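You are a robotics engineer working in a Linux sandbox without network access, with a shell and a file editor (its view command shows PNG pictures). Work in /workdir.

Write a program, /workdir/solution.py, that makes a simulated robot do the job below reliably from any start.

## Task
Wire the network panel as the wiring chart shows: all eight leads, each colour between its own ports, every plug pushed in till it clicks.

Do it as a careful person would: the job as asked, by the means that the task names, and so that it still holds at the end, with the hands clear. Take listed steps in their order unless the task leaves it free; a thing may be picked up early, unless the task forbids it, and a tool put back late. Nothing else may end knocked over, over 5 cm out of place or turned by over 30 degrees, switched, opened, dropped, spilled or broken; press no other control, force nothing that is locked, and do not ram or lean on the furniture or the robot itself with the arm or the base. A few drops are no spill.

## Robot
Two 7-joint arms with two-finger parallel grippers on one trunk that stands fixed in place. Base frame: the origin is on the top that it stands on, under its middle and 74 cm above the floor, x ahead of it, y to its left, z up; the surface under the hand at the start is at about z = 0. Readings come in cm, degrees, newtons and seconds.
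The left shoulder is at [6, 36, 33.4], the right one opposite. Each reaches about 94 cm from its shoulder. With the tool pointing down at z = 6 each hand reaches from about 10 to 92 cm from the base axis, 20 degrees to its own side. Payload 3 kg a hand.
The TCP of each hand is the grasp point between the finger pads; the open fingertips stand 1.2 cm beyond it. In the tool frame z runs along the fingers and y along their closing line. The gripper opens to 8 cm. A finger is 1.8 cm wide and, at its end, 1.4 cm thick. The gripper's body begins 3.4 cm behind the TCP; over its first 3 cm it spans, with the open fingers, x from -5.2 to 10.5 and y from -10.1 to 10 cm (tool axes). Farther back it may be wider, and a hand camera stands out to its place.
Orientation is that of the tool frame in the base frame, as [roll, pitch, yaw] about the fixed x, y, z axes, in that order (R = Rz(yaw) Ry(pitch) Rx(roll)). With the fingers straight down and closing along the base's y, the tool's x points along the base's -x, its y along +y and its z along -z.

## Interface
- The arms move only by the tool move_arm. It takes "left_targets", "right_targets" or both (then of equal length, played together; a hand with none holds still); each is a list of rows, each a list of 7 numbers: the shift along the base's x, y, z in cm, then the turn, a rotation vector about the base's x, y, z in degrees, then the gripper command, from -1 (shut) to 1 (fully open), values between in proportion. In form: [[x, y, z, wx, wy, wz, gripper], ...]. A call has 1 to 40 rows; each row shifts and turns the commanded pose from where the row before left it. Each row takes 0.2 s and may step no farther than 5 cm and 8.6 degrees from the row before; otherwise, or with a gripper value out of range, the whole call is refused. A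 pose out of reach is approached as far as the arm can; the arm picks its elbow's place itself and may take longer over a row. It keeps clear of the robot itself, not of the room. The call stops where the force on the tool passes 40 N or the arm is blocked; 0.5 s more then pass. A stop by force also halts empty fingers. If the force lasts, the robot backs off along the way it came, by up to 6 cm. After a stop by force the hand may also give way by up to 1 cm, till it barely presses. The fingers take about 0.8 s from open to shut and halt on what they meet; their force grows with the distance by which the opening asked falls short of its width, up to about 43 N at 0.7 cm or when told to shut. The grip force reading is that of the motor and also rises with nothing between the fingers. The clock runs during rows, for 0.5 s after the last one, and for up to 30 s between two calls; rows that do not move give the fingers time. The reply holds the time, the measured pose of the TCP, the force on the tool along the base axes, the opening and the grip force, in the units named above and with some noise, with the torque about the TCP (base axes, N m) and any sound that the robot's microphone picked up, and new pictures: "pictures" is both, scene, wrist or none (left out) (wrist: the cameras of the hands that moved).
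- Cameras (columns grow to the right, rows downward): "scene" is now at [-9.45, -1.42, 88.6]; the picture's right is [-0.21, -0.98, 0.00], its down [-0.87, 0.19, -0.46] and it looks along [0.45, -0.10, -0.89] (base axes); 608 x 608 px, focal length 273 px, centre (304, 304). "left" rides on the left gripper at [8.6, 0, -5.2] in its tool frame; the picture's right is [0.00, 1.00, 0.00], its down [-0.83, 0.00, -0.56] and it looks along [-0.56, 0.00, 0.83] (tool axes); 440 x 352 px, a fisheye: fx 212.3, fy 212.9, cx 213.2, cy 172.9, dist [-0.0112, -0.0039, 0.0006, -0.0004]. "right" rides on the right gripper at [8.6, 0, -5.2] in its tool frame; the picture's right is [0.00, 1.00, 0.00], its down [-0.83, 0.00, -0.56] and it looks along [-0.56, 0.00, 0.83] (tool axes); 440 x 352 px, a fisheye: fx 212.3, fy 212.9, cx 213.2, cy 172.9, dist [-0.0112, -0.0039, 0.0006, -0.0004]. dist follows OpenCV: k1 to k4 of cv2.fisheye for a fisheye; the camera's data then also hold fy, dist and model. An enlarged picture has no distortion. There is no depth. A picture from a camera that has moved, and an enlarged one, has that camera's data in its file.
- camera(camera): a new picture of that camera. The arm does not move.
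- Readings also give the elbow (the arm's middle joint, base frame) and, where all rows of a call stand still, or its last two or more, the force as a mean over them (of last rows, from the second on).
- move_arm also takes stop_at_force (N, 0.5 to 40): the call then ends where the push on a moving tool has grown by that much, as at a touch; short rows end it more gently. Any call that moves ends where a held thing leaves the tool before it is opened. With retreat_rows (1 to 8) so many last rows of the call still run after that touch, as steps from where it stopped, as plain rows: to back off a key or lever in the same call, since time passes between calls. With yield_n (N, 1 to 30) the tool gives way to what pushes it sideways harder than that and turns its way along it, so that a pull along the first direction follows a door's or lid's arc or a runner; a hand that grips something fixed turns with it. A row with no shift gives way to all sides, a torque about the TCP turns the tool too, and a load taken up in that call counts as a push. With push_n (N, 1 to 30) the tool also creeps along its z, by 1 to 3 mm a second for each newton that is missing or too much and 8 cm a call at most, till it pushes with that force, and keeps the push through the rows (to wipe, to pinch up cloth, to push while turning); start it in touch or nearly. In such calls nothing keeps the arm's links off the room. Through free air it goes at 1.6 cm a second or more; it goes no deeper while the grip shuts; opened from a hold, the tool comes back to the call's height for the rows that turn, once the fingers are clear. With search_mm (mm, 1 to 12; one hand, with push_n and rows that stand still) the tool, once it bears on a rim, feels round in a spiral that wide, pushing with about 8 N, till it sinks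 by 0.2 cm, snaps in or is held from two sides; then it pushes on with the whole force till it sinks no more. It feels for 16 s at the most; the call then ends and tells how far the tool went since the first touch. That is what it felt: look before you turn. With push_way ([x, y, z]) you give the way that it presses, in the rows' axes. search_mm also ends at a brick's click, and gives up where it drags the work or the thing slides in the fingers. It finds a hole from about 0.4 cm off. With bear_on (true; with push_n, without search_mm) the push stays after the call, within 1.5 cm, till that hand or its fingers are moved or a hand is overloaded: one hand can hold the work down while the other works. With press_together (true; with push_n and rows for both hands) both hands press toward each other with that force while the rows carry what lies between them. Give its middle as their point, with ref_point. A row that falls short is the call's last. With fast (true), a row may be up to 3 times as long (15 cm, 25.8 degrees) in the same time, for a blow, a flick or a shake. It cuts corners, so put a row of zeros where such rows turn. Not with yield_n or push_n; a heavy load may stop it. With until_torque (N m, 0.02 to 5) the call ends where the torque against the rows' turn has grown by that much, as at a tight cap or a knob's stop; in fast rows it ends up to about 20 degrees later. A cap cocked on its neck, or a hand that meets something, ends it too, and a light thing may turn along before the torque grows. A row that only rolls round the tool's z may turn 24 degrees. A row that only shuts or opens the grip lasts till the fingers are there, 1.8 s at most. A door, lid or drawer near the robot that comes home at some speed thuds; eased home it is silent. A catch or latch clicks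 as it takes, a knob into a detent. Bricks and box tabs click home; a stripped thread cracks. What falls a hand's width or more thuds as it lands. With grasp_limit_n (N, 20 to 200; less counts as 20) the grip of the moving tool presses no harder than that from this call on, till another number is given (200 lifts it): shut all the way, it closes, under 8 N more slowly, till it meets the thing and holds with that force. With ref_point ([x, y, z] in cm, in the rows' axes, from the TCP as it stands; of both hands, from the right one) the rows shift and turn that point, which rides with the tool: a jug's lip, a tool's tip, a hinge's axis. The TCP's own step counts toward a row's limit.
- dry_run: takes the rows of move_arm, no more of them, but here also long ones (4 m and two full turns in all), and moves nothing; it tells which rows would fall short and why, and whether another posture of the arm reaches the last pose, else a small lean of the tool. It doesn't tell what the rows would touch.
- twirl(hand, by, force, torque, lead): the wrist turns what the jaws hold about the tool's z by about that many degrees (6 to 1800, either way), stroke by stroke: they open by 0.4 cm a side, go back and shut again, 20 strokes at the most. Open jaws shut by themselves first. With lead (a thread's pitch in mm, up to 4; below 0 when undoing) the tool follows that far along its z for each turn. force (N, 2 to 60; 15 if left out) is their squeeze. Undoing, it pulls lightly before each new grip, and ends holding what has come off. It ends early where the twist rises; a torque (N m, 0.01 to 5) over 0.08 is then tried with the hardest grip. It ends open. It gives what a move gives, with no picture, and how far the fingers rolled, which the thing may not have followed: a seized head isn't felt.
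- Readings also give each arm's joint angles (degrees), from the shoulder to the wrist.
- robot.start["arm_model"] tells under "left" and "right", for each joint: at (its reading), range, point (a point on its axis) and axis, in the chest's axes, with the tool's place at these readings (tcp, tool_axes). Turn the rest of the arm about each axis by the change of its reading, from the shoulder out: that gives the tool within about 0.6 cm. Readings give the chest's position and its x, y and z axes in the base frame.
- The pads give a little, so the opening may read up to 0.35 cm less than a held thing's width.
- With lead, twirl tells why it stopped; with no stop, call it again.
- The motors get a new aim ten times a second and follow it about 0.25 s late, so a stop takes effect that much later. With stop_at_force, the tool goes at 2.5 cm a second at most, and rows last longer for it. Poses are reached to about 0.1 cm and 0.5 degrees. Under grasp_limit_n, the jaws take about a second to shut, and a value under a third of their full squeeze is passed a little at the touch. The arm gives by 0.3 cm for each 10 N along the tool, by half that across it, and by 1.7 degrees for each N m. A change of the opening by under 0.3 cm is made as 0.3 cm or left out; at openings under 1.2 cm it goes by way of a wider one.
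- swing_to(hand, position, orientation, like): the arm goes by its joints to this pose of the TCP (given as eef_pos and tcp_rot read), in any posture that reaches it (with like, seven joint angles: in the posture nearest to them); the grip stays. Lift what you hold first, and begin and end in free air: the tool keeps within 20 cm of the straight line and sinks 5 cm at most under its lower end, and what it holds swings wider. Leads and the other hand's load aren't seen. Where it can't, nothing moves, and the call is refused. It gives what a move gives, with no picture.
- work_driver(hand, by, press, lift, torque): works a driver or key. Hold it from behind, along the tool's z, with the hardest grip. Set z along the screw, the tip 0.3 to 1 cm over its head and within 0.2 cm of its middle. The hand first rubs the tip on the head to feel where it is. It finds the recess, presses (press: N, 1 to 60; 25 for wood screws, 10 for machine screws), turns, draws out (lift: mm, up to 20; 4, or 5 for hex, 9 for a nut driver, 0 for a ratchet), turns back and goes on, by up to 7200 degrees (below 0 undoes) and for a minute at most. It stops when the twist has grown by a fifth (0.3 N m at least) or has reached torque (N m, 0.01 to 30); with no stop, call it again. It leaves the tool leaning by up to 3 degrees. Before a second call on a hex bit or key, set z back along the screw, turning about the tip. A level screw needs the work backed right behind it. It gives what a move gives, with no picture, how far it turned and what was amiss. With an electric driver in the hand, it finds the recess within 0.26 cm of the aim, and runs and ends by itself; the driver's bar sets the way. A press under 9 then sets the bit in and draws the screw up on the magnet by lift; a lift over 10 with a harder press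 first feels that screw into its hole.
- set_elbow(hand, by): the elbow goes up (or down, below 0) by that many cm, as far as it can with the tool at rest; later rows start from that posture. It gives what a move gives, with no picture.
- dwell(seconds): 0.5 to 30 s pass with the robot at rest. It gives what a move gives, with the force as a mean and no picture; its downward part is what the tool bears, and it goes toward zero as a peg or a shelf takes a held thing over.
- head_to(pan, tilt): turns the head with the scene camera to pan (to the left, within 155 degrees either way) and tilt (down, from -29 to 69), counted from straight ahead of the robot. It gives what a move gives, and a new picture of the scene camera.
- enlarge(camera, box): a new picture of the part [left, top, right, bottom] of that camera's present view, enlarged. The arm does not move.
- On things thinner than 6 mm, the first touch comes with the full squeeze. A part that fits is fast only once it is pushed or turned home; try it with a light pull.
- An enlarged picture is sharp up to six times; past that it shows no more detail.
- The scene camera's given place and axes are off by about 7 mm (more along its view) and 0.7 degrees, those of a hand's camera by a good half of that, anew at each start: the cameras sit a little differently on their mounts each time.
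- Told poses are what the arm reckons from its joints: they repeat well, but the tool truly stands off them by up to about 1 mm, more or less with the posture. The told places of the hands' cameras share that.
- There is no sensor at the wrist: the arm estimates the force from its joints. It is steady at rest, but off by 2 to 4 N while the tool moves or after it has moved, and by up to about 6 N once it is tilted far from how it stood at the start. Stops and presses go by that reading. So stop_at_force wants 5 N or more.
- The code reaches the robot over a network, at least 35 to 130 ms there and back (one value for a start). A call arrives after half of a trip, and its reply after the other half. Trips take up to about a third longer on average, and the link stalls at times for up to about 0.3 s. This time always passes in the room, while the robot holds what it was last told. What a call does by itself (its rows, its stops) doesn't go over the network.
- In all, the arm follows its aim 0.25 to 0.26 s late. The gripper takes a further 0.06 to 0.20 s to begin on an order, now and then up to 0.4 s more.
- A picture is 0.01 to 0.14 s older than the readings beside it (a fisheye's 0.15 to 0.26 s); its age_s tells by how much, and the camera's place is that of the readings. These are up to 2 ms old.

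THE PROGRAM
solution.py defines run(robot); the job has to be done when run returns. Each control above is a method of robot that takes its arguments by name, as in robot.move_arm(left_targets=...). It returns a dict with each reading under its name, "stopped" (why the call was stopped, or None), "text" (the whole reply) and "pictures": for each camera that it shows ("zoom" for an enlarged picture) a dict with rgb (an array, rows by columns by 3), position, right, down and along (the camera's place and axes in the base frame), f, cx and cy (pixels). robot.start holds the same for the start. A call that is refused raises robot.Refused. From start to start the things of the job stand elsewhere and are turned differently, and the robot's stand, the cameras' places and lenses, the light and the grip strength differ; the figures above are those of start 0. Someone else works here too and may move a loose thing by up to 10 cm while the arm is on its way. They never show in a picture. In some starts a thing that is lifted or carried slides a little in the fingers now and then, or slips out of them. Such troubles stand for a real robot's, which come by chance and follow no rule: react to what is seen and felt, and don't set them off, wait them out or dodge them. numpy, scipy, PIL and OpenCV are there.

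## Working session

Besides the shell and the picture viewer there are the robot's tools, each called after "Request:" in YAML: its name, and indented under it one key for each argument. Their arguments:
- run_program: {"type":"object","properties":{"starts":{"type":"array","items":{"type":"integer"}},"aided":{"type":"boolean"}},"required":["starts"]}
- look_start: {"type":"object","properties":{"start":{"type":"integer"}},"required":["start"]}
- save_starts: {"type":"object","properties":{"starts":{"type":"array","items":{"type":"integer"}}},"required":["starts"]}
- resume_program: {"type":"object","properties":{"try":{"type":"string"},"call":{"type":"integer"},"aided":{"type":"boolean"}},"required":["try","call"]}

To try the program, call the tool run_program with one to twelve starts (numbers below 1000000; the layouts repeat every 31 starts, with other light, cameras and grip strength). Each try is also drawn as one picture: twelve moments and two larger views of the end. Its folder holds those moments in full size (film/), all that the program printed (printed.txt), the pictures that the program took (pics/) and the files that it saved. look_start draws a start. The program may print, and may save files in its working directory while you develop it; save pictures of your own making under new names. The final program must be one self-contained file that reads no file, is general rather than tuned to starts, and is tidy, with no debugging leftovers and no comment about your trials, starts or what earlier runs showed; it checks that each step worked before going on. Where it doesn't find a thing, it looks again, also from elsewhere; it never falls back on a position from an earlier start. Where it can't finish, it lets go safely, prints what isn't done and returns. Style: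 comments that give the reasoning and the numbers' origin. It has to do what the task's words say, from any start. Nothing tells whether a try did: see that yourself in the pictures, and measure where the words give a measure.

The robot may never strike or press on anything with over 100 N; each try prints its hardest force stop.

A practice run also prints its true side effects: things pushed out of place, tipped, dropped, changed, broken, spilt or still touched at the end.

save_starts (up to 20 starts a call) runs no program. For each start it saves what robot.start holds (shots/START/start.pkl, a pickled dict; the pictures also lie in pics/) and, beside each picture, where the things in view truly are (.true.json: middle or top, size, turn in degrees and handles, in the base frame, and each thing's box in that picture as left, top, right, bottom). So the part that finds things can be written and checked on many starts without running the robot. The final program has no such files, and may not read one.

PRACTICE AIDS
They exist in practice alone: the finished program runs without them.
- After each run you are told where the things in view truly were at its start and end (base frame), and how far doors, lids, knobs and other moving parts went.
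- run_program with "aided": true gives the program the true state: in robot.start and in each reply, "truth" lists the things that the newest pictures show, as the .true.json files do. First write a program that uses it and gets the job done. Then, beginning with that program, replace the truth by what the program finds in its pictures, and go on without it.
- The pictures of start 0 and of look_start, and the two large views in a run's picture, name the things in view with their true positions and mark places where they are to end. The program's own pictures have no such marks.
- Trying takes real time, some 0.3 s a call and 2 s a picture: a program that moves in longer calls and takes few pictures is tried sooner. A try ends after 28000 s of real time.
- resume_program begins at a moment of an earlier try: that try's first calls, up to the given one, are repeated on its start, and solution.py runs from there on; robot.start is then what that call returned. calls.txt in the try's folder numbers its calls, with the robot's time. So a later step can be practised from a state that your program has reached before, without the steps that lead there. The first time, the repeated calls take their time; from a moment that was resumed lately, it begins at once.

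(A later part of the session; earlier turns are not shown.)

```bash
cd /workdir && cat src/e_job.py | head -520
```

```text
# ---------------------------------------------------------------- the hand's shape, and how it holds a plug

# The chart, in the order of work. At a front port the hand's camera comes down on
# the rear port behind it, so each front port is filled before the one behind.
CHART = [("white", "THERMOSTAT USB", "ROUTER USB"), ("green", "ROUTER LAN 2", "LOCK HUB LAN"),
         ("yellow", "MODEM LAN", "ROUTER WAN"), ("blue", "ROUTER LAN 1", "DOORBELL LAN"),
         ("black", "SUPPLY B", "ROUTER POWER"), ("black", "SUPPLY C", "LOCK HUB POWER"),
         ("black", "SUPPLY A", "MODEM POWER"), ("black", "SUPPLY D", "DOORBELL POWER")]

# Points on the hand behind its fingers, in the tool frame: the body's edges, the camera, the block opposite.
HAND_POINTS = np.array(
    [(sign * x, y, z) for x, z in ((1.3, -3.4), (2, -4.5), (2.9, -10.5)) for sign in (1, -1) for y in range(-10, 11)]
    + [(x, y, z) for x, z in ((9.15, -4.85), (7.3, -6.1), (10.8, -6.8), (-5.2, -4.4)) for y in (-1.2, 0, 1.2)])

# A plug's frame in the tool frame. At 33 degrees to the fingers the cord misses the palm and the
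# camera stays 1 cm above the panel; 2.05 cm behind the front face the fingertips stay 0.5 cm above it.
GRIP_ANGLE = 33
GRIP = Pose(np.zeros(3), turn([0, GRIP_ANGLE, 0])) @ Pose([-0.25, 0, 2.05], np.eye(3))
PARK = {h: Pose([46, 52 * SIDE[h], 32], tool_frame(90 * SIDE[h])) for h in HANDS}  # out of the scene camera's way
TRAVEL = 30  # above this height the fingers clear the chart, whose top is at 26.5
OVER_CORDS = 10  # a tip that high over the panel clears the arches of the leads that are plugged in
MOST_TROUBLES, MOST_ROUNDS = 8, 3  # for each lead


def backed(pose, distance):
    return pose.shifted(-distance * pose.R[:, 2])


def raised(pose, height):
    return pose.shifted(max(height - pose.p[2], 0) * UP)


def camera_side(pose):
    """The level direction in which a hand's camera stands out."""
    return unit(np.cross(UP, pose.R[:, 1]))


def leaning(pose, lean):
    return Pose(pose.p, tool_frame(heading_of(camera_side(pose)), lean))


def halfway(hand, a, b):
    """A pose between two others that leads the wrist round the way its last joint allows."""
    s, middle = SIDE[hand], (a.p + b.p) / 2

    def bearing(point):  # from the shoulder
        return heading_of(point - [6, 36 * s, 0])
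    # That joint turns the camera outward from the arm's bearing by 135 degrees, give or take 164.
    twists = [wrap(s * (heading_of(camera_side(pose)) - bearing(pose.p)) - 135) + 135 for pose in (a, b)]
    return Pose(middle, tool_frame(bearing(middle) + s * np.mean(twists)))


def gripped_width(kind):
    return PLUGS[kind][0][1] - 0.08  # the pads give a little


def is_cord(width):
    return 0.15 < width < 0.65


class Trouble(Exception):
    """A step did not work; what to do next follows from what the hands still hold."""


class Hold:
    """What a hand holds: a plug of some kind, or with none the cord."""

    def __init__(self, kind, width, grip=None, level=GRIP_ANGLE - 90):
        self.kind, self.width = kind, width
        self.grip = grip  # the plug's frame in the tool frame; None for one that was picked off the table
        self.level = level  # the hand's lean at which the plug lies level
        self.fit_to_plug = grip is not None


# ---------------------------------------------------------------- the job

class Wiring:
    """Wires one lead after the other.

    A plug lying on the table can only be gripped from above, which is of no use for plugging
    it in. So one hand lifts the lead, the other takes the plug that then hangs down, and the
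    first lets go and takes its own plug as that hangs in turn. Each then plugs in its end."""

    def __init__(self, robot):
        self.rig = Rig(robot)
        self.panel = {}  # the panel's frame as each hand measures it
        self.holds, self.seated = {}, set()

    def go(self, paths, step=4.5, gently=False):
        if not self.rig.move(paths, step, gently):
            raise Trouble(self.rig.reply["stopped"] or "a hand fell short of its aim")

    def park(self, hands):
        """Backs empty hands off whatever they were at and takes them out of the way."""
        rig, paths = self.rig, {}
        for hand in hands:
            if not rig.is_at(hand, PARK[hand]):
                clear = backed(rig.pose(hand), 9 if rig.pose(hand).p[2] < TRAVEL else 0)
                above = raised(clear, TRAVEL)
                paths[hand] = [clear, above, halfway(hand, above, PARK[hand]), PARK[hand]]
        if paths and not rig.move(paths):
            for hand in paths:  # a swing has to begin in free air
                rig.move({hand: [raised(rig.pose(hand), TRAVEL)]})
        for hand in hands:
            rig.restore_posture(hand, PARK[hand])

    # ------------------------------------------------------------ getting to know the place

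    def survey(self):
        """Finds panel and chart, and calibrates the three cameras on the panel's ports."""
        rig = self.rig
        self.park(HANDS)
        for _ in range(3):
            scene = rig.look("scene", [35, 0, 0], 55)
            rough = find_panel(scene)
            if rough is None:
                continue
            close = rig.look("scene", rough.outward([5, 0, 0]), 25)
            _, seen, agreeing = adjust([close], rough)
            if agreeing >= 8 and all(self.calibrate(hand, seen) for hand in HANDS):
                break
        else:
            raise Trouble("the panel was not found")
        panel = self.panel["left"]
        rig.gains["scene"] = rig.gains["scene"] * colour_gains([close], seen)
        error = close.told.inverse() @ panel @ seen.inverse() @ close.camera
        rig.camera_error["scene"] = np.append(error.p, turn_between(np.eye(3), error.R))
        self.table, self.bare_panel = panel.p[2] - TOP, self.look_at_panel()
        self.chart = find_chart(rig.look("scene", panel.outward([22, 0, -TOP]), 38), panel)
        if self.chart is None:
            raise Trouble("the chart was not found")
        # Leads change hands left of the panel, where one that falls lands on the table. The
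        # right arm reaches up to y = 29 there, and the hands' bodies stand out 10 cm toward the chart.
        self.stage = np.array([min(44, self.chart.outward([-3, CHART_HALF_WIDTH, 0])[0]), min(panel.p[1] + 30, 29), 0])

    def calibrate(self, hand, rough):
        rig, s, views = self.rig, SIDE[hand], []
        # Headings and leans far apart tell the camera's error from the panel's place.
        for heading, lean, u, v, distance in [(150, -15, 8, 0, 25), (90, -5, 6, 8, 22), (0, 15, 6, 9, 21),
                                              (0, -22, 6, 0, 26), (0, 15, 6, -9, 21)]:
            point = rough.outward([u, s * v, 0])
            rig.move({hand: [rig.aimed_at(hand, point, distance, rough.R @ tool_frame(s * heading, lean))]})
            views.append(rig.look(hand, point, 13))
        self.park([hand])
        error, panel, agreeing = adjust(views, rough)
        if agreeing < 25:  # the five views show about 55
            return False
        rig.camera_error[hand], self.panel[hand] = error, panel
        rig.gains[hand] = rig.gains[hand] * colour_gains(views, panel)
        return True

    def look_at_panel(self):
        return self.rig.look("scene", self.panel["left"].outward([5, 0, 0]), 23)

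    def inspect(self):
        """Checks that no plug has been pulled out again."""
        self.park(HANDS)
        view = self.look_at_panel()
        for name in sorted(self.seated):
            if looks_empty(view, self.bare_panel, self.panel["left"], name):
                print(f"the plug has come out of {name}")
                self.seated.remove(name)

    def ground(self, points, margin):
        """The height of the table, panel, plugged-in plugs or chart under these points, or within `margin` of them."""
        u, v, _ = np.moveaxis(self.panel["left"].inward(points), -1, 0)
        height = np.where((abs(u - 4.5) < 10 + margin) & (abs(v) < 19 + margin), TOP, 0)
        for name in self.seated:
            near = np.hypot(u - PORTS[name][0], v - PORTS[name][1]) < 0.75 + margin
            height = np.where(near, TOP + BODY_LENGTH + BOOT_LENGTH, height)
        behind, across, _ = np.moveaxis(self.chart.inward(points), -1, 0)
        sheet = (behind + margin) * np.tan(np.radians(CHART_SLOPE))
        return np.maximum(height, np.where(abs(across) < CHART_HALF_WIDTH + margin, sheet, 0))

    def is_clear(self, tool, margin):
        points = tool.outward(HAND_POINTS)
        return (points[:, 2] > self.ground(points, margin) + 0.3).all()

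    # ------------------------------------------------------------ picking a lead off the table

    def spots(self, view, kind, middle, half, per_cm):
        """Plugs of the lead's colour (with no kind: stretches of its cord) on the free table around a point."""
        frame = Pose([*middle[:2], self.table + (0.6 if kind else 0.25)], np.eye(3))
        grid = level_grid(frame, (-half - 3, half + 3), (-half - 3, half + 3), per_cm)
        # A place counts where neither it nor the line of sight to it meets the panel or the chart.
        toward = (view.camera.p - grid) / (view.camera.p[2] - grid[..., 2:])
        free = np.all([self.ground(grid + height * toward, 0.5) <= height for height in (0, 2.5, 6, 12, 24)], axis=0)
        inner = abs(grid - frame.p).max(2) < half
        return lying_spots(view, self.colour, kind, grid, free & inner & view.holds(view.project(grid), 25))

    def from_above(self, spot, kind, lean):
        """The hand's pose that grips at a spot. Beside a plug the fingertips stay over any cord that lies there."""
        a = np.radians(abs(lean))
        gap = 0.45 if kind and not lean else 0.2
        return Pose([*spot.p[:2], self.table + gap + 1.2 * np.cos(a) + 0.9 * np.sin(a)], tool_frame(heading_of(spot.R[:, 0]), lean))

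    def approach(self, hand, tool):
        above = raised(leaning(tool, 0), TRAVEL)
        return [halfway(hand, self.rig.aim[hand], above), above, raised(tool, 10)]

    def way_to(self, spot, kind):
        """A hand that can grip at this spot, and its lean there; or None."""
        if any(np.linalg.norm(spot.p[:2] - place) < 1.5 for place in self.failed):
            return None
        for hand in sorted(HANDS, key=lambda h: -SIDE[h] * (spot.p[1] - self.panel[h].p[1])):
            for lean in (0, -25, 25):  # upright, the hand reaches neither near its shoulder nor near the chart
                tool = self.from_above(spot, kind, lean)
                if self.is_clear(tool, 1.0) and self.rig.reaches({hand: self.approach(hand, tool) + [tool]}):
                    return hand, lean
        return None

    def grip_lying(self, spot, kind, hand, lean):
        """Looks again from close by, where a lead that was moved meanwhile is missed, and grips."""
        rig = self.rig
        self.failed.append(spot.p[:2])  # until it has worked
        rig.opening[hand] = gripped_width(kind) + 1.2 if kind else 1.8
        self.go({hand: self.approach(hand, self.from_above(spot, kind, lean))})
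        view, period = rig.look(hand, spot.p, 7), 360 if kind else 180

        def turned(other):
            return wrap(heading_of(other.R[:, 0]) - heading_of(spot.R[:, 0]), period)
        found = [(score - 0.05 * np.linalg.norm(other.p - spot.p), other)
                 for score, _, other in self.spots(view, kind, spot.p, 3.5, 10) if score > 0.5 and abs(turned(other)) < 50]
        if not found:
            raise Trouble("it does not lie where it seemed to")
        closer = max(found, key=lambda f: f[0])[1]
        tool = self.from_above(Pose(closer.p, about_z(turned(closer)) @ spot.R), kind, lean)
        if not self.is_clear(tool, 0.5):
            raise Trouble("there is no room to grip it")
        self.go({hand: [raised(tool, 9), raised(tool, 4.2)]})
        rig.move({hand: [tool]}, step=1.5, stop_at_force=10)
        if rig.pose(hand).p[2] > tool.p[2] + (0.45 if kind else 0.2):
            raise Trouble("the fingers came down on something")
        width = rig.grip(hand, 0)
        held = kind and min((k for k in PLUGS if k.startswith(kind)), key=lambda k: abs(gripped_width(k) - width))
        if not (abs(gripped_width(held) - width) < 0.2 if kind else is_cord(width)):
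            raise Trouble(f"the fingers closed to {width} cm")
        self.holds[hand] = Hold(held, width, level=lean)
        self.failed.clear()

    def pick(self):
        """Grips a plug of the lead or, where none can be gripped, its cord."""
        rig, kind, panel = self.rig, KIND[self.colour], self.panel["left"]
        self.park(HANDS)
        middles = [np.array([40, panel.p[1] + 35 * side, 0]) for side in (1, -1)]
        views = [(rig.look("scene", middle, 29), middle) for middle in middles]
        plugs = [found for view, middle in views for found in self.spots(view, kind, middle, 30, 6)]
        least = max([0.5] + [0.7 * score for score, _, _ in plugs])
        # By preference a plug with room beside it, and the far one, from which the lead peels off toward the robot.
        plugs = [spot for score, _, spot in sorted(plugs, key=lambda f: 0.6 * f[1] - f[0] - 0.008 * f[2].p[0]) if score >= least]
        for spot in plugs:
            way = self.way_to(spot, kind)
            if way:
                return self.grip_lying(spot, kind, *way)

        def merit(found):  # a clear stretch close to a plug is surest to belong to the loose lead
            return found[0] - found[1] - 0.03 * min([15] + [abs(np.linalg.norm(found[2].p - plug.p) - 7) for plug in plugs])
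        cords = [found for view, middle in views for found in self.spots(view, None, middle, 30, 6)]
        for _, _, spot in sorted(cords, key=merit, reverse=True)[:12]:
            for either_way in (spot, spot.nudged([0, 0, 0, 0, 0, 180])):
                way = self.way_to(either_way, None)
                if way:
                    return self.grip_lying(either_way, None, *way)
        self.failed.clear()
        raise Trouble("no part of the lead lies where it can be gripped")

    def lift(self, hand):
        """Lifts the lead till it hangs free, and returns the pose reached."""
        now, hold = self.rig.pose(hand), self.holds[hand]
        path = [raised(now, 8), raised(now, 8), raised(now, 42)]
        if hold.grip is None and now.p[2] < 8:
            # With the plug's tip turned up, a lead that lies across this one slides off it.
            # Drawn back as it rises, it peels off the table instead of dragging over the others.
            back = -camera_side(now) * (hold.kind is not None)
            tipped = leaning(now, max(hold.level - 35, -35))
            paths = [[raised(now, 5), raised(pose, 13).shifted(2 * back), raised(pose, 30).shifted(6 * back),
                      raised(leaning(now, 0), 42).shifted(8 * back)] for pose in (tipped, now)]
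            path = next((p for p in paths if self.rig.reaches({hand: p})), path)
        self.go({hand: path}, gently=True)
        return path[-1]

    def lay_out(self, hand):
        """Lays the held lead down beside the panel, moving ahead as it sinks so that the cord trails behind."""
        rig, s = self.rig, SIDE[hand]
        R = tool_frame(10 * s, max(self.holds[hand].level, -45))
        places = [Pose([x, self.panel[hand].p[1] + s * v, self.table + 3.2], R) for x in (54, 47) for v in (38, 33, 43, 28)]
        places = [place for place in places if abs(place.p[1]) < 52 and self.is_clear(place, 2)] or places[-1:]
        self.layings += 1
        end = places[self.layings % len(places)]
        start = Pose([36, end.p[1], TRAVEL], tool_frame(10 * s))
        lifted = self.lift(hand)
        self.go({hand: [halfway(hand, lifted, raised(start, 42)), raised(start, 36), start]}, gently=True)
        self.go({hand: [end]}, step=2.5)
        del self.holds[hand]
        rig.grip(hand, 3)

    # ------------------------------------------------------------ changing hands

    def staged(self, hand, outward, height, lean):
        """A pose at the stage, that far out on the hand's own side, with its camera facing outward."""
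        return Pose(self.stage + [0, SIDE[hand] * outward, height], tool_frame(90 * SIDE[hand], lean))

    def dangling(self, hand):
        """The pose from which the lead's free plug hangs over the stage, its front face 13 cm up."""
        hold = self.holds[hand]
        return self.staged(hand, 6.5, 37, 15 + hold.level) if hold.grip is None else self.staged(hand, 5.5, 34, -15)

    def dangle(self, holder):
        """Lets the lead hang over the stage, and brings the other hand near."""
        rig, hand = self.rig, OTHER[holder]
        now, goal, ready = rig.pose(holder), self.dangling(holder), self.staged(hand, 16, 30, 5)
        rig.opening[hand] = 8
        if np.linalg.norm(now.p - goal.p) > 15:
            lifted = self.lift(holder)
            self.go({holder: [halfway(holder, lifted, raised(goal, 42)), goal],
                     hand: [halfway(hand, rig.aim[hand], ready), ready]}, gently=True)
        elif not rig.is_at(holder, goal):
            self.go({holder: [now, goal], hand: [halfway(hand, rig.aim[hand], ready), ready]}, gently=True)
        elif np.linalg.norm(rig.pose(hand).p - ready.p) > 15:
            self.go({hand: [halfway(hand, rig.aim[hand], ready), ready]})

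    def watch(self, hand, expected):
        """The frame of the plug that hangs about as expected, and the views that show it; or None."""
        rig, s, kind = self.rig, SIDE[hand], KIND[self.colour]
        middle = expected.outward([0, 0, -2])
        stations = [rig.aimed_at(hand, middle, distance, tool_frame(90 * s + swing, lean))
                    for swing, lean, distance in ((18, 5, 27), (-18, 15, 24))]  # any closer, the hand meets the cord
        sights, last = [], None
        for look in range(6):  # two views agree only once the plug has stopped swinging
            self.go({hand: [stations[look % 2]]})
            sights = sights[-1:] + [Sight(rig.look(hand, middle, 7.5), self.colour, kind)]
            if look == 0:
                continue
            located, score = locate_plug(sights, expected, (5, 5, 4))
            if score < 0.4 and look > 1:
                break
            fits = [fit_plug(sights, located.nudged([0, 0, 0, 0, 0, twist]), [1, 1, 1, 15, 15, 30])
                    for twist in ((0,) if kind == "power" else (0, -30, 30, -60, 60, 90))]
            plug, quality = max(fits, key=lambda fit: fit[1])
            # A plug at rest fits to 0.6 or more, a swinging one to about 0.35; against a poor background it fits less.
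            steady = last is not None and np.linalg.norm(plug.p - last.p) < 0.25
            if score > 0.4 and quality > (0.3 if steady else 0.58):
                return plug, sights
            last = plug
        return None

    def see_hanging(self, hand):
        """As `watch`. A kinked cord takes its plug elsewhere, and then the holder's camera helps to seek it."""
        expected = Pose(self.stage + 13 * UP, tool_frame(90 * SIDE[hand]))
        found = self.watch(hand, expected)
        if found is None:
            expected = expected.shifted(3 * UP)
            sights = [Sight(self.rig.look(h, expected.p, 15), self.colour, KIND[self.colour]) for h in HANDS]
            located = [locate_plug(sights, expected.nudged([0, 0, 0, a, b, 0]), (11, 11, 8), 0.4)
                       for a in (0, 30, -30) for b in (0, 30, -30)]
            best, score = max(located, key=lambda place: place[1])
            found = self.watch(hand, best) if score > 0.35 else None
        if found is None:
            raise Trouble("no plug was seen hanging still")
        return found

    def facing(self, hand, plug):
        """The plug's frame as this hand is to hold it, of those that its shape allows the one that faces the hand most."""
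        kind, z = self.seats[hand][0], plug.R[:, 2]
        y = unit(np.cross(z, [0, SIDE[hand], 0]))
        if kind != "power":  # a round plug has no twist; a flat one is the same after half a turn
            across = plug.R[:, 0 if kind == "lan across" else 1]
            y = across if across @ y > 0 else -across
        return Pose(plug.p, np.column_stack([np.cross(y, z), y, z]))

    def take_hanging(self, hand):
        """Lets the other hand dangle the lead over the stage, and grips the plug that hangs down."""
        rig, holder, kind = self.rig, OTHER[hand], self.seats[hand][0]
        self.dangle(holder)
        seen, sights = self.see_hanging(hand)
        plug = self.facing(hand, seen)
        side = cord_side(sights, plug)
        # Where the plug's faces are turned too far, the holder turns the lead about the plug, by preference
        # toward the front. The hands would meet at that if they did not lean away from each other.
        twist = wrap(heading_of(plug.R[:, 0]) - 90 * SIDE[hand], 180)
        by = 0 if abs(twist) < 25 else wrap(20 * SIDE[holder] - twist, 180) - 20 * SIDE[holder]
        turns = [Pose(plug.p, about_z(a)) @ Pose(-plug.p, np.eye(3)) for a in np.linspace(0, by, 8)]
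        circle = [t @ rig.aim[holder] for t in turns]
        plug = self.facing(hand, turns[-1] @ seen)
        if abs(by) > 45:
            side = 1 if plug.inward(circle[-1].p)[1] > 0 else -1
        # The block behind the fingers would push the cord, and with it the plug, ahead of it. Rolled by
        # 16 degrees and coming in 2.2 cm to one side, it passes beside the cord; the pads then right the plug,
        # which gives way to them by a millimetre or two.
        pivot = Pose([0, 0, -1.75], np.eye(3))
        tool = plug @ pivot.nudged([-0.1, 0, 0.15, -16 * side, 0, 0]) @ pivot.inverse() @ GRIP.inverse()
        aside = tool.shifted(-2.2 * side * plug.R[:, 1])
        self.go({hand: [aside.shifted(6 * plug.R[:, 0])]})
        if by:
            self.go({holder: circle + circle[-1:] * 6}, step=1, gently=True)
        self.go({hand: [aside, tool, tool]}, step=1.7)
        width = self.shut_on_plug(hand)
        if abs(width - gripped_width(kind)) > 0.12:
            rig.grip(hand, 8)
            self.go({hand: [aside, aside.shifted(6 * plug.R[:, 0]), self.staged(hand, 16, 22, 25)]}, step=3)
            raise Trouble(f"the fingers closed to {width} cm")
        self.holds[hand] = Hold(kind, width, GRIP)
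        self.go({hand: [tool.shifted(2 * UP), self.staged(hand, 7, 26, 20)],
                 holder: [circle[0].shifted([0, SIDE[holder], -2]), self.staged(holder, 7, 26, 20)]})
        self.check_grip(hand)

    def shut_on_plug(self, hand):
        return self.rig.grip(hand, 0)

    def check_grip(self, hand, least=0.62):
        """Measures how the plug sits in the fingers, where it may have slid; returns how well it was seen."""
        hold, tool = self.holds[hand], self.rig.pose(hand)
        view = self.rig.look(hand, (tool @ GRIP).outward([0, 0, -1.1]), 3.4)
        plug, quality = fit_held(view, hold.kind, tool @ GRIP)  # about 0.8; under 0.6 where the plug has swivelled
        hold.grip = tool.inverse() @ plug
        off_axis, _, behind = hold.grip.inward([0, 0, 0])
        # The fingertips, 1.5 cm below the TCP, must stay over the panel till the plug is home.
        # Held by its very end or edge, a plug swivels in the fingers under the push.
        if quality < least or not 1.6 < -behind < 2.85 or not -0.4 < off_axis < (0.75 if hold.kind == "power" else 0.95):
            hold.fit_to_plug = False
            raise Trouble("the plug sits badly in the fingers")
        return quality

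    def hand_over(self, hand):
        """Leaves the lead to the other hand, letting go where the plug has hardly any way to fall."""
        holder = OTHER[hand]
        self.go({hand: [raised(self.rig.pose(hand), 24), self.staged(hand, 7, 26, 20), self.staged(hand, 5, 18, 15)],
                 holder: [raised(self.rig.pose(holder), 24), self.staged(holder, 7, 26, 20), self.dangling(holder)]})
        del self.holds[hand]
        self.rig.grip(hand, 8)
        self.go({hand: [self.staged(hand, 13, 22, 15)]})

    # ------------------------------------------------------------ plugging in

    def choose_seat(self, hand, port):
        """How the hand is to hold its plug, and the plug's frame when home. Close to the chart the hand turns outward."""
        kind, s = PORTS[port][2], SIDE[hand]
        ways = {"usb": [(kind, 0)], "lan": [(kind, 0), ("lan across", 90 * s)], "power": [(kind, 0), (kind, 55 * s)]}
        seats = [(k, port_frame(self.panel[hand], port) @ Pose(np.zeros(3), tool_frame(heading)))
                 for k, heading in ways[kind][:2 if PORTS[port][0] else 1]]
        return next((seat for seat in seats if self.is_clear(seat[1] @ GRIP.inverse(), 1.0)), seats[-1])

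    def over_port(self, hand, height, tilt=0):
        """The hand's pose that has its plug's tip that high over the port, tilted about the tip."""
        kind, seat = self.seats[hand]
        tip = Pose([0, 0, PLUGS[kind][1][2]], np.eye(3))
        return seat.nudged([0, 0, -height, 0, tilt, 0]) @ tip.inverse() @ self.holds[hand].grip.inverse()

    def depth(self, hand):
        return self.over_port(hand, 0).p[2] - self.rig.pose(hand).p[2]

    def escorted(self, hand, path, before):
        """Both hands' paths, as one goes to its port and the other, with the lead's other end, waits 15 cm off.

        `before` gives the waiting hand's earlier poses from its last. The cord's 26 cm allow it to stay over the arches."""
        other, panel, port = OTHER[hand], self.panel[hand], self.seats[hand][1].p
        for u, v, heading in ((0, 15, 90), (6, 14.5, 90), (0, 16, 45), (6, 15, 45)):
            wait = Pose(port + panel.R @ [u, v * SIDE[other], OVER_CORDS + 3], panel.R @ tool_frame(heading * SIDE[other], 20))
            paths = {hand: path, other: before(wait) + [wait]}
            if self.rig.reaches(paths):
                break
        return paths

    def carry_to_port(self, hand):
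        hover = self.over_port(hand, 4)
        high = Pose(hover.p + 13 * UP, tool_frame(90 * SIDE[hand], 20))
        self.go(self.escorted(hand, [high, self.over_port(hand, OVER_CORDS + 1), hover],
                              lambda wait: [wait.shifted(7 * UP), wait.shifted(2 * UP)]))

    def plug_in(self, hand):
        rig, length, quality = self.rig, PLUGS[self.holds[hand].kind][1][2], 0
        # A plug jams when it leans by over 2 degrees, and its lean in the fingers is what the camera sees least well.
        for tilt in (0, 3, -3, 6, -6):
            quality = self.check_grip(hand, max(quality - 0.12, 0.62))
            self.go({hand: [self.over_port(hand, 1.2, tilt), self.over_port(hand, 0.25, tilt)]}, step=1.5)
            rig.sounds.clear()
            rig.press(hand, -UP, 20, 8, yield_n=3)  # yielding, the tip follows the port's chamfer
            if not rig.heard("snap") and self.depth(hand) < 0.4:
                rig.press(hand, -UP, 20, 4, search_mm=4)
            if not rig.heard("snap") and self.depth(hand) > 0.2:
                rig.press(hand, -UP, 28, 8, yield_n=3)
            if rig.heard("snap") and self.depth(hand) > length - 0.5:
                self.seated.add(self.ports[hand])
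                return self.let_go(hand)
            self.go({hand: [rig.pose(hand).shifted(2 * UP), self.over_port(hand, 4)]}, step=1.2)
        self.holds[hand].fit_to_plug = False
        raise Trouble(f"the plug did not click into {self.ports[hand]}")

    def let_go(self, hand):
        self.rig.grip(hand, self.holds.pop(hand).width + 0.7)  # the next plug may stand 3.4 cm away
        self.park([hand])

    def unplug(self, hand):
        """Takes the plugged-in end out again, so that the lead can hang and its other end be gripped anew."""
        rig, other, (kind, seat) = self.rig, OTHER[hand], self.seats[hand]
        tool = seat @ GRIP.inverse()
        self.park([h for h in HANDS if h not in self.holds])
        rig.opening[hand] = gripped_width(kind) + 0.9
        above = raised(backed(tool, 9), TRAVEL)
        path = [PARK[hand], halfway(hand, PARK[hand], above), above, backed(tool, 9), backed(tool, 3)]
        up = raised(rig.pose(other), TOP + OVER_CORDS + 3)
        self.go(self.escorted(hand, path, lambda wait: [up, wait, wait, wait]) if other in self.holds else {hand: path})
        self.go({hand: [tool]}, step=1)
        width = rig.grip(hand, 0)
        self.seated.discard(self.ports[hand])
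        if abs(width - gripped_width(kind)) > 0.2:
            raise Trouble(f"there is no plug in {self.ports[hand]}")
        self.holds[hand] = Hold(kind, width, GRIP)
        self.go({hand: [tool.shifted(3 * UP)]}, step=0.7)

    # ------------------------------------------------------------ one lead, and all

    def next_step(self):
        to_plug = [hand for hand in HANDS if self.ports[hand] not in self.seated]
        unfit = [hand for hand, hold in self.holds.items() if not hold.fit_to_plug]
        if len(to_plug) == 1:
            hand = to_plug[0]
            if hand in self.holds and hand not in unfit:
```

```bash
cd /workdir && sed -n 520,610p src/e_job.py; cat src/x9.py; cat src/c_plug.py
```

```text
            if hand in self.holds and hand not in unfit:
                high = self.over_port(hand, OVER_CORDS)
                self.go({hand: [raised(self.rig.pose(hand), high.p[2]), high, self.over_port(hand, 4)]}, step=3)
                self.plug_in(hand)
            else:
                self.unplug(OTHER[hand])
        elif len(self.holds) == 2 and unfit:
            self.hand_over(min(unfit, key=lambda h: self.holds[h].kind is not None))
        elif len(self.holds) == 2:
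            # Front ports come first, and of two in a row the outer: there the arm has least room to wait.
            hand = min(HANDS, key=lambda h: (PORTS[self.ports[h]][0], -abs(PORTS[self.ports[h]][1])))
            self.carry_to_port(hand)
            self.plug_in(hand)
        elif self.holds:
            (holder, hold), = self.holds.items()
            self.take_hanging(OTHER[holder]) if hold.kind else self.lay_out(holder)
        else:
            self.pick()

    def recover(self):
        """After trouble: notes what has slipped out of the fingers, and clears away the hands that hold nothing."""
        rig = self.rig
        rig.call("dwell", seconds=0.8)  # for the fingers to shut
        for hand, hold in list(self.holds.items()):
            if is_cord(rig.width(hand)):
                self.holds[hand] = Hold(None, rig.width(hand), level=0)
            elif abs(rig.width(hand) - hold.width) > 0.35:
                del self.holds[hand]
        empty = [hand for hand in HANDS if hand not in self.holds]
        for hand in empty:
            if rig.opening[hand] == 0:
                rig.grip(hand, rig.width(hand) + 1.3)
        self.park(empty)

    def put_down(self):
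        """Empties the hands without letting the lead fall."""
        if self.seated.intersection(self.ports.values()):
            for hand in list(self.holds):
                self.let_go(hand)
        if len(self.holds) == 2:
            self.hand_over(min(HANDS, key=lambda h: self.holds[h].fit_to_plug))
        for hand in list(self.holds):
            self.park([OTHER[hand]])
            self.lay_out(hand)

    def wire(self, colour, *ports):
        """Plugs in both ends of a lead, or gives up; the hands end empty."""
        self.colour, self.failed, self.layings = colour, [], 0
        self.ports = dict(zip(HANDS, sorted(ports, key=lambda name: -PORTS[name][1])))
        self.seats = {hand: self.choose_seat(hand, self.ports[hand]) for hand in HANDS}
        troubles = in_a_row = 0
        while troubles < MOST_TROUBLES + 2 and (self.holds or troubles < MOST_TROUBLES and not self.seated.issuperset(ports)):
            try:
                if self.holds and (in_a_row >= 3 or troubles >= MOST_TROUBLES):  # better begun afresh
                    self.put_down()
                else:
                    self.next_step()
                in_a_row = 0
            except Trouble as trouble:
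                print(f"{colour} lead: {trouble}")
                troubles, in_a_row = troubles + 1, in_a_row + 1
                self.recover()
        for hand in list(self.holds):
            self.let_go(hand)

    def wire_all(self):
        rounds = dict.fromkeys(CHART, 0)
        while True:
            left = [lead for lead in CHART if not self.seated.issuperset(lead[1:]) and rounds[lead] < MOST_ROUNDS]
            if not left:
                return
            rounds[left[0]] += 1
            self.wire(*left[0])
            self.inspect()


def run(robot):
    job = Wiring(robot)
    try:
        job.survey()
        job.wire_all()
    except Trouble as trouble:
        print(trouble)
    missing = [name for name in PORTS if name not in job.seated]
    print("not plugged in: " + ", ".join(missing) if missing else "all eight leads are plugged in")


# ======== development only
import pickle, time, traceback, sys
LOG = []
def flat(o):
    if isinstance(o, (View, Pose)): return {'_': type(o).__name__, **{k: flat(v) for k, v in o.__dict__.items()}}
    if isinstance(o, dict): return {k: flat(v) for k, v in o.items()}
    if isinstance(o, (list, tuple)): return [flat(v) for v in o]
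    return o
def dgrip(g):
    t = g.inward([0,0,0]); return f"a{np.degrees(np.arctan2(g.R[0,2], g.R[2,2])):.1f} tcp{t.round(2)}"
def descr(p):
    z=p.R[:,2]; return f"{p.p.round(1)} ax{np.degrees(z[:2]).round(0)} hd{heading_of(p.R[:,0]):.0f}"
JOB = []
def P(*a): print(f"[{JOB[0].rig.reply['clock']:.0f}s c{JOB[0].rig.n}]", *a)
_call = Rig.call
def call(self, control, **a):
    self.n = getattr(self, 'n', 0) + 1; t = time.time(); r = _call(self, control, **a)
    self.spent = getattr(self, 'spent', {}); self.spent[control] = round(self.spent.get(control, 0) + time.time() - t)
    if control == 'swing_to': P('swing', a['hand'])
    for l in r['text'].splitlines():
        if l.startswith('heard') and 'snap' not in l: P(l)
    if r['stopped'] and 'sank' not in r['stopped']: P('STOP', r['stopped'][:110])
    return r
Rig.call = call
_reaches = Rig.reaches
def reaches(self, paths):
    self.n += 1; ok = _reaches(self, paths)
    if not ok and sys._getframe(1).f_code.co_name != 'way_to': P('no reach', sys._getframe(1).f_code.co_name, {h: p[-1].p.round(0).tolist() for h, p in paths.items()})
    return ok
Rig.reaches = reaches
_move = Rig.move
def move(self, paths, *a, **k):
    ok = _move(self, paths, *a, **k)
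    if not ok:
        P('  text:', ' | '.join(l for l in self.reply['text'].splitlines() if not l.startswith(('left_', 'right_', 'clock', 'chest', 'head', 'stop', 'heard')) and 'allow' not in l)[:250])
        for h, p in paths.items(): P('short', h, p[-1].p.round(1), (self.pose(h).p - p[-1].p).round(1), turn_between(p[-1].R, self.pose(h).R).round(0), self.reply[h+'_joint angles'])
    return ok
Rig.move = move
_look = Rig.look
def look(self, name, point, radius):
    v = _look(self, name, point, radius); j = JOB[0]
    LOG.append(dict(tag=sys._getframe(1).f_code.co_name, name=name, view=v, point=np.array(point), n=self.n, colour=getattr(j, 'colour', None),
                    tool=self.pose(name) if name != 'scene' else None, truth=self.reply.get('truth'), fits=[]))
    return v
Rig.look = look
_fit = fit_plug
def fit_plug(sights, guess, *a, **k):
    r = _fit(sights, guess, *a, **k); LOG[-1]['fits'].append((sights[0].kind, guess, *r)); return r
_press = Rig.press
def press(self, hand, way, force, rows, **o):
    _press(self, hand, way, force, rows, **o); j = JOB[0]
    e = j.seats[hand][1].inverse() @ self.pose(hand) @ j.holds[hand].grip
    P('   press', force, 'search' if 'search_mm' in o else '', 'off', e.p[:2].round(2), 'depth', round(j.depth(hand), 2), turn_between(np.eye(3), e.R).round(1), 'SNAP' if self.heard('snap') else '')
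Rig.press = press
def wrapm(name, after):
    f = getattr(Wiring, name)
    def g(self, *a, **k):
        r = f(self, *a, **k); after(self, r, *a); return r
    setattr(Wiring, name, g)
wrapm('calibrate', lambda s, r, h, _: P('calib', h, r, s.rig.camera_error[h].round(2), s.panel[h].p.round(2) if r else '', s.rig.gains[h].round(2), s.rig.reply[h+'_joint angles']))
wrapm('survey', lambda s, r: P('chart', s.panel['left'].inward(s.chart.p).round(1), round(heading_of(s.panel['left'].R[:,0]),1), round(heading_of(s.chart.R[:,0]),1), 'stage', s.stage.round(1)))
wrapm('choose_seat', lambda s, r, h, p: P('==', p, h, r[0], round(heading_of(r[1].R[:,0]))))
def sp(s, r, v, kind, *a): LOG[-1].setdefault('spots', []).append((kind, r))
wrapm('spots', sp)
wrapm('grip_lying', lambda s, r, t, k, h, l: P(' gripped', h, k, 'lean', l, s.rig.pose(h).p.round(1), 'moved', (s.rig.pose(h).p - t.p)[:2].round(1), s.rig.width(h), [(round(a, 2), round(b, 2)) for a, b, _ in LOG[-1]['spots'][0][1][:2]]))
def hang(s, r, h):
    qs = []
    for e in LOG[::-1]:
        if e['tag'] != 'watch' or not e['fits']: break
        qs.insert(0, round(max(f[3] for f in e['fits']), 2))
    P(' hang', h, descr(r[0].shifted(-s.stage)), qs, [round(f[3], 2) for f in LOG[-1]['fits']])
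wrapm('see_hanging', hang)
_side = cord_side
def cord_side(sights, plug):
    r = _side(sights, plug); LOG[-1]['side'] = r; return r
_held = fit_held
def fit_held(view, kind, guess):
    r = _held(view, kind, guess); LOG[-1]['fits'].append((kind, guess, *r))
    P('  grip', LOG[-1]['name'], (LOG[-1]['tool'].inverse() @ r[0]).inward([0,0,0]).round(2), round(r[1], 2)); return r
wrapm('lay_out', lambda s, r, h: P(' laid out'))
wrapm('unplug', lambda s, r, h: P(' unplugged'))
def shut(self, hand):
    rig = self.rig; T = rig.pose(hand); side = LOG[-1].get('side')
    if EXTRA: rig.look(hand, (T @ GRIP).outward([0,0,-1.1]), 4)
    w = rig.grip(hand, 0); P('  shut', w, 'side', side); return w
Wiring.shut_on_plug = shut
_recover = Wiring.recover
def recover(self):
    self.rig.look('scene', [35, 5, 5], 45); _recover(self); P(' holds', {h: (x.kind, x.fit_to_plug) for h, x in self.holds.items()})
Wiring.recover = recover
def save():
    j = JOB[0]; st = {k: v for k, v in j.__dict__.items() if k in ('panel', 'chart', 'stage', 'table')}
    st.update(camera_error=j.rig.camera_error, gains=j.rig.gains, posture=j.rig.posture)
    pickle.dump(flat(dict(log=LOG, state=st)), open('log.pkl', 'wb'))
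_init = Wiring.__init__
def init(self, robot): JOB.append(self); _init(self, robot); self.rig.n = 0
Wiring.__init__ = init
EXTRA = False
_run = run
def run(robot):
    t = time.time()
    try: _run(robot)
    except Exception: traceback.print_exc(file=sys.stdout)
    finally:
        j = JOB[0]; P('wall', round(time.time() - t), j.rig.spent)
        save()


# ---------------------------------------------------------------- seeing plugs

# A plug's frame: origin in the middle of the body's front face, z toward the tip,
# y between the faces that are gripped. Sizes: the body's (x, y), then the metal tip's (x, y, length).
BODY_LENGTH, BOOT_LENGTH = 2.6, 0.9
PLUGS = {"lan": ((1.3, 1.5), (0.8, 1.17, 1.3)),
         "lan across": ((1.5, 1.3), (1.17, 0.8, 1.3)),  # the same plug, held by its broad faces
         "usb": ((1.0, 1.6), (0.45, 1.2, 0.9)),
         "power": ((1.2, 1.2), (0.55, 0.55, 0.95))}
KIND = {"white": "usb", "yellow": "lan", "green": "lan", "blue": "lan", "black": "power"}


def plug_parts(kind):
    """The corners of three convex solids: body, boot and tip."""
    def ring(x, y, z, radius):  # a rectangle with rounded corners; a circle where they meet
        a = np.radians(np.arange(7.5, 360, 15))
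        c, s = np.cos(a), np.sin(a)
        return np.column_stack([np.sign(c) * (x / 2 - radius) + radius * c,
                                np.sign(s) * (y / 2 - radius) + radius * s, 0 * a + z])

    def section(x, y, z, inset, radius):
        x, y = x - 2 * inset, y - 2 * inset
        return ring(x, y, z, x / 2 if kind == "power" else max(radius - inset, 0.005))
    (x, y), (tip_x, tip_y, tip_z) = PLUGS[kind]
    fillet = [(0, 0.1), (0.03, 0.03), (0.1, 0)]
    body = [section(x, y, z, inset, 0.1) for d, inset in fillet for z in (-d, d - BODY_LENGTH)]
    boot = [ring(0.75, 0.75, -BODY_LENGTH, 0.375), ring(0.5, 0.5, -BODY_LENGTH - BOOT_LENGTH, 0.25)]
    tip = [section(tip_x, tip_y, z, inset, 0) for z, inset in ((0, 0), (tip_z - 0.2, 0), (tip_z, 0.08))]
    return [np.vstack(part) for part in (body, boot, tip)]


PARTS = {kind: plug_parts(kind) for kind in PLUGS}


def likeness(rgb, colour):
    """From 0 to 1, how much each pixel looks like a lead of that colour rather than the wooden table."""
    r, g, b = cv2.GaussianBlur(rgb.astype(np.float32), (0, 0), 0.8).transpose(2, 0, 1)
    total = r + g + b + 25
    level = total / np.percentile(total, 65)  # the cameras set their exposure anew for each picture

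    def ramp(value, low, high):
        return np.clip((value - low) / (high - low), 0, 1)
    if colour == "yellow":
        return ramp((np.minimum(r, g) - b) / total, 0.16, 0.26)
    if colour == "green":
        return ramp((g - np.maximum(r, b)) / total, 0.03, 0.18)
    if colour == "blue":
        return ramp((b - np.maximum(r, g)) / total, 0.05, 0.22)
    if colour == "white":
        return ramp((np.maximum(r, g) - b) / total, 0.17, 0.08) * ramp((b - r) / total, 0.2, 0.1) * ramp(level, 0.6, 0.9)
    # Black plastic shines, so it is told by its lack of colour: wood stays red in the shade.
    redness = (r - b) / (total + 30)
    wood = np.clip(np.percentile(redness, 65), 0.17, 0.3)
    return ramp(redness / wood, 0.65, 0.35) * ramp(level, 1.0, 0.7) * ramp((np.maximum(g, b) - r) / total, 0.15, 0.08)


def hull_of(view, points):
    """The points' outline in a view: their indices in order, and their pixels."""
    pixels = view.project(points).astype(np.float32)
    order = cv2.convexHull(pixels, returnPoints=False).ravel()
    return order, pixels[order]


def is_inside(polygon, pixels, margin):
    """Which pixels lie in a convex outline (as from hull_of), or within `margin` of it."""
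    along = np.roll(polygon, -1, 0) - polygon
    outward = np.column_stack([along[:, 1], -along[:, 0]]) / (np.linalg.norm(along, axis=1)[:, None] + 1e-9)
    return (((pixels[:, None] - polygon) * outward).sum(2) < margin).all(1)


def outline(view, kind, plug):
    """Points on a plug's silhouette (in its frame), their outward normals in the view, and which are the tip's."""
    hulls = [hull_of(view, plug.outward(part)) for part in PARTS[kind]]
    per_cm = view.f / np.linalg.norm(plug.p - view.camera.p)
    points, normals, on_tip = [], [], []
    for index, (part, (order, polygon)) in enumerate(zip(PARTS[kind], hulls)):
        along = np.roll(polygon, -1, 0) - polygon
        lengths = np.linalg.norm(along, axis=1) + 1e-9
        ends = np.cumsum(lengths)
        at = np.arange(0, ends[-1], 0.1 * per_cm)
        edge = np.searchsorted(ends, at)
        share = (1 - (ends[edge] - at) / lengths[edge])[:, None]
        corners = part[order]
        p = corners[edge] * (1 - share) + np.roll(corners, -1, 0)[edge] * share
        # Body and boot have one colour, and the body hides the tip's root.
        keep = ~is_inside(hulls[1 if index == 0 else 0][1], view.project(plug.outward(p)), 0.08 * per_cm)
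        if index == 1:
            keep &= p[:, 2] > 0.05 - BODY_LENGTH - BOOT_LENGTH  # the cord goes on from there
        points.append(p[keep])
        normals.append((np.column_stack([along[:, 1], -along[:, 0]]) / lengths[:, None])[edge][keep])
        on_tip.append(np.full(keep.sum(), index == 2))
    return np.vstack(points), np.vstack(normals), np.concatenate(on_tip)


class Sight:
    """A view, prepared for fitting a plug of one colour."""

    def __init__(self, view, colour, kind):
        self.view, self.kind = view, kind
        self.like = likeness(view.rgb, colour)
        # The square root evens out the contrast between dark and bright parts.
        self.tone = np.sqrt(cv2.GaussianBlur(view.rgb.astype(np.float32), (0, 0), 0.8) / 255)

    def edges(self, plug, reach):
        """Seeks the plug's edge across its predicted outline, up to `reach` either way.

        Returns the outline's points, normals, the pixels found, their weights and the pixels per cm."""
        points, normals, on_tip = outline(self.view, self.kind, plug)
        pixels = self.view.project(plug.outward(points))
        per_cm = self.view.f / np.linalg.norm(plug.p - self.view.camera.p)
        stride = max(reach * per_cm / 10, 0.35)
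        steps = np.arange(-16, 17) * stride
        uv = (pixels[:, None] + normals[:, None] * steps[:, None]).astype(np.float32)
        like, tone = (cv2.remap(image, uv[..., 0], uv[..., 1], cv2.INTER_LINEAR, borderMode=cv2.BORDER_REPLICATE)
                      for image in (self.like, self.tone))

        def drop(profile, width):  # the mean of `width` samples inside less that of as many outside
            return sum(profile[:, 5 - k:28 - k] - profile[:, 5 + k:28 + k] for k in range(1, width + 1)) / width
        contrast = np.linalg.norm(drop(tone, 2), axis=2)
        # An edge counts in full where the plug's colour ends at it. The metal tip mirrors
        # its surroundings, so its edges are taken by contrast alone, and only from close by.
        leaving = np.clip(drop(like, 5), 0, 1)
        trust = np.where(on_tip[:, None], 0.3 * (reach < 0.1), leaving + 0.15 * (reach < 0.1))
        strength = contrast * trust * np.exp(-0.5 * (np.arange(-11, 12) / 10) ** 2)
        best, row = strength[:, 1:-1].argmax(1) + 1, np.arange(len(points))
        a, b, c = (contrast[row, best + k] for k in (-1, 0, 1))
        shift = (best - 11 + np.clip(0.5 * (a - c) / np.minimum(a - 2 * b + c, -1e-6), -1, 1)) * stride
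        weights = np.minimum(strength[row, best] / 0.06, 1) * self.view.holds(pixels, 3)
        return points, normals, pixels + normals * shift[:, None], weights, per_cm, on_tip


def fit_plug(sights, guess, spread, reaches=(0.4, 0.25, 0.15, 0.08, 0.05)):
    """Moves a plug's frame till its outline lies on the edges in all views.

    `spread` tells how far the guess may be off: three shifts and three turns in its own axes.
    Returns the frame, and the share of the outline of body and boot that lies on an edge."""
    x = np.zeros(6)
    for reach in reaches:
        found = [(s.view, *s.edges(guess.nudged(x), reach)) for s in sights]

        def misses(x):
            plug = guess.nudged(x)
            return np.concatenate([((view.project(plug.outward(points)) - pixels) * normals).sum(1) / per_cm
                                   for view, points, normals, pixels, _, per_cm, _ in found])
        weights = np.concatenate([f[4] for f in found])
        scale = reach / 3
        for _ in range(3):  # Gauss-Newton steps that give less weight to stray edges
            miss = misses(x)
            slopes = np.column_stack([(misses(x + d) - miss) / 0.01 for d in 0.01 * np.eye(6)])
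            w = weights / (1 + (miss / scale) ** 2) / (3 * scale) ** 2
            prior = 1 / np.square(spread)
            x = x - np.linalg.solve(slopes.T * w @ slopes + np.diag(prior), slopes.T @ (w * miss) + prior * x)
    coloured = ~np.concatenate([f[6] for f in found])
    return guess.nudged(x), float((weights * np.exp(-(misses(x) / 0.035) ** 2))[coloured].mean())


def fit_held(view, kind, guess):
    """A plug's frame in the fingers, where colour is no help, and how well its outline then lies on edges.

    The pads leave it free only to slide and tilt in their own plane. The camera looks along
    that plane, so one of the shifts shows only in the plug's size and the tilt hardly at all."""
    tone = np.sqrt(cv2.GaussianBlur(view.rgb.astype(np.float32), (0, 0), 0.9) / 255)
    slope_x, slope_y = (cv2.Sobel(tone, cv2.CV_32F, *order) / 8 for order in ((1, 0), (0, 1)))
    points, normals, _ = outline(view, kind, guess)
    points = points * (0.98 if kind == "power" else 0.99)  # the rounded edges mirror what lies behind them

    def best_of(middle, half_sizes, pitches):
        axes = [m + np.arange(-h, h + 1e-6, pitch) for m, h, pitch in zip(middle, half_sizes, pitches)]
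        shifts = np.stack(np.meshgrid(*axes), -1).reshape(-1, 3)
        placed = guess.outward(points + shifts[:, None])
        across = np.linalg.norm(view.sample(slope_x, placed) * normals[:, :1] + view.sample(slope_y, placed) * normals[:, 1:], axis=2)
        scores = (across / (across + 0.015)).mean(1)  # a faint edge counts almost as much as a strong one
        return shifts[scores.argmax()], float(scores.max())
    shift, _ = best_of((-0.2, 0, 0), (0.9, 0.15, 1.2), (0.1, 0.03, 0.04))
    shift, quality = best_of(shift, (0.12, 0.02, 0.04), (0.02, 0.01, 0.01))
    return guess.nudged([*shift, 0, 0, 0]), quality


def locate_plug(sights, guess, half_sizes, pitch=0.2):
    """The shift of a plug's frame, within a box along the base's axes, that suits all views best."""
    axes = [np.arange(-h, h + 1e-6, pitch) for h in half_sizes]
    shifts = np.stack(np.meshgrid(*axes, indexing="ij"), -1).reshape(len(axes[0]), -1, 3)
    total = 0
    for sight in sights:
        view = sight.view
        per_cm = view.f / np.linalg.norm(guess.p - view.camera.p)
        half = int(4.3 * per_cm)
        origin = view.project(guess.p) - half
        body, boot = (cv2.fillConvexPoly(np.zeros((2 * half + 1,) * 2, np.float32),
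                                         np.int32(hull_of(view, guess.outward(part))[1] - origin + 0.5), 1)
                      for part in PARTS[sight.kind][:2])
        inside = np.maximum(body, boot)
        around = cv2.dilate(body, np.ones((int(0.4 * per_cm) * 2 + 1,) * 2)) * (1 - inside)
        scores = cv2.filter2D(sight.like, -1, inside / inside.sum() - around / around.sum(),
                              borderType=cv2.BORDER_CONSTANT)
        total = total + view.sample(scores, guess.p + shifts)
    best = np.unravel_index(total.argmax(), total.shape)
    return guess.shifted(shifts[best]), float(total[best]) / len(sights)


def cord_side(sights, plug):
    """To which side along a plug's y its cord first bends: the cords keep their waves, 1.1 cm out at 3 cm from the boot."""
    above = np.arange(4.6, 6.3, 0.2)

    def on_cord(side, x):
        points = plug.outward(np.column_stack([x + 0 * above, side * 1.15 * np.sin((above - 3.6) * 0.58), -above]))
        return np.min([sight.view.sample(sight.like, points[None]) for sight in sights], axis=0).mean()
    return max((1, -1), key=lambda side: max(on_cord(side, x) for x in (-0.6, -0.3, 0, 0.3)))
```

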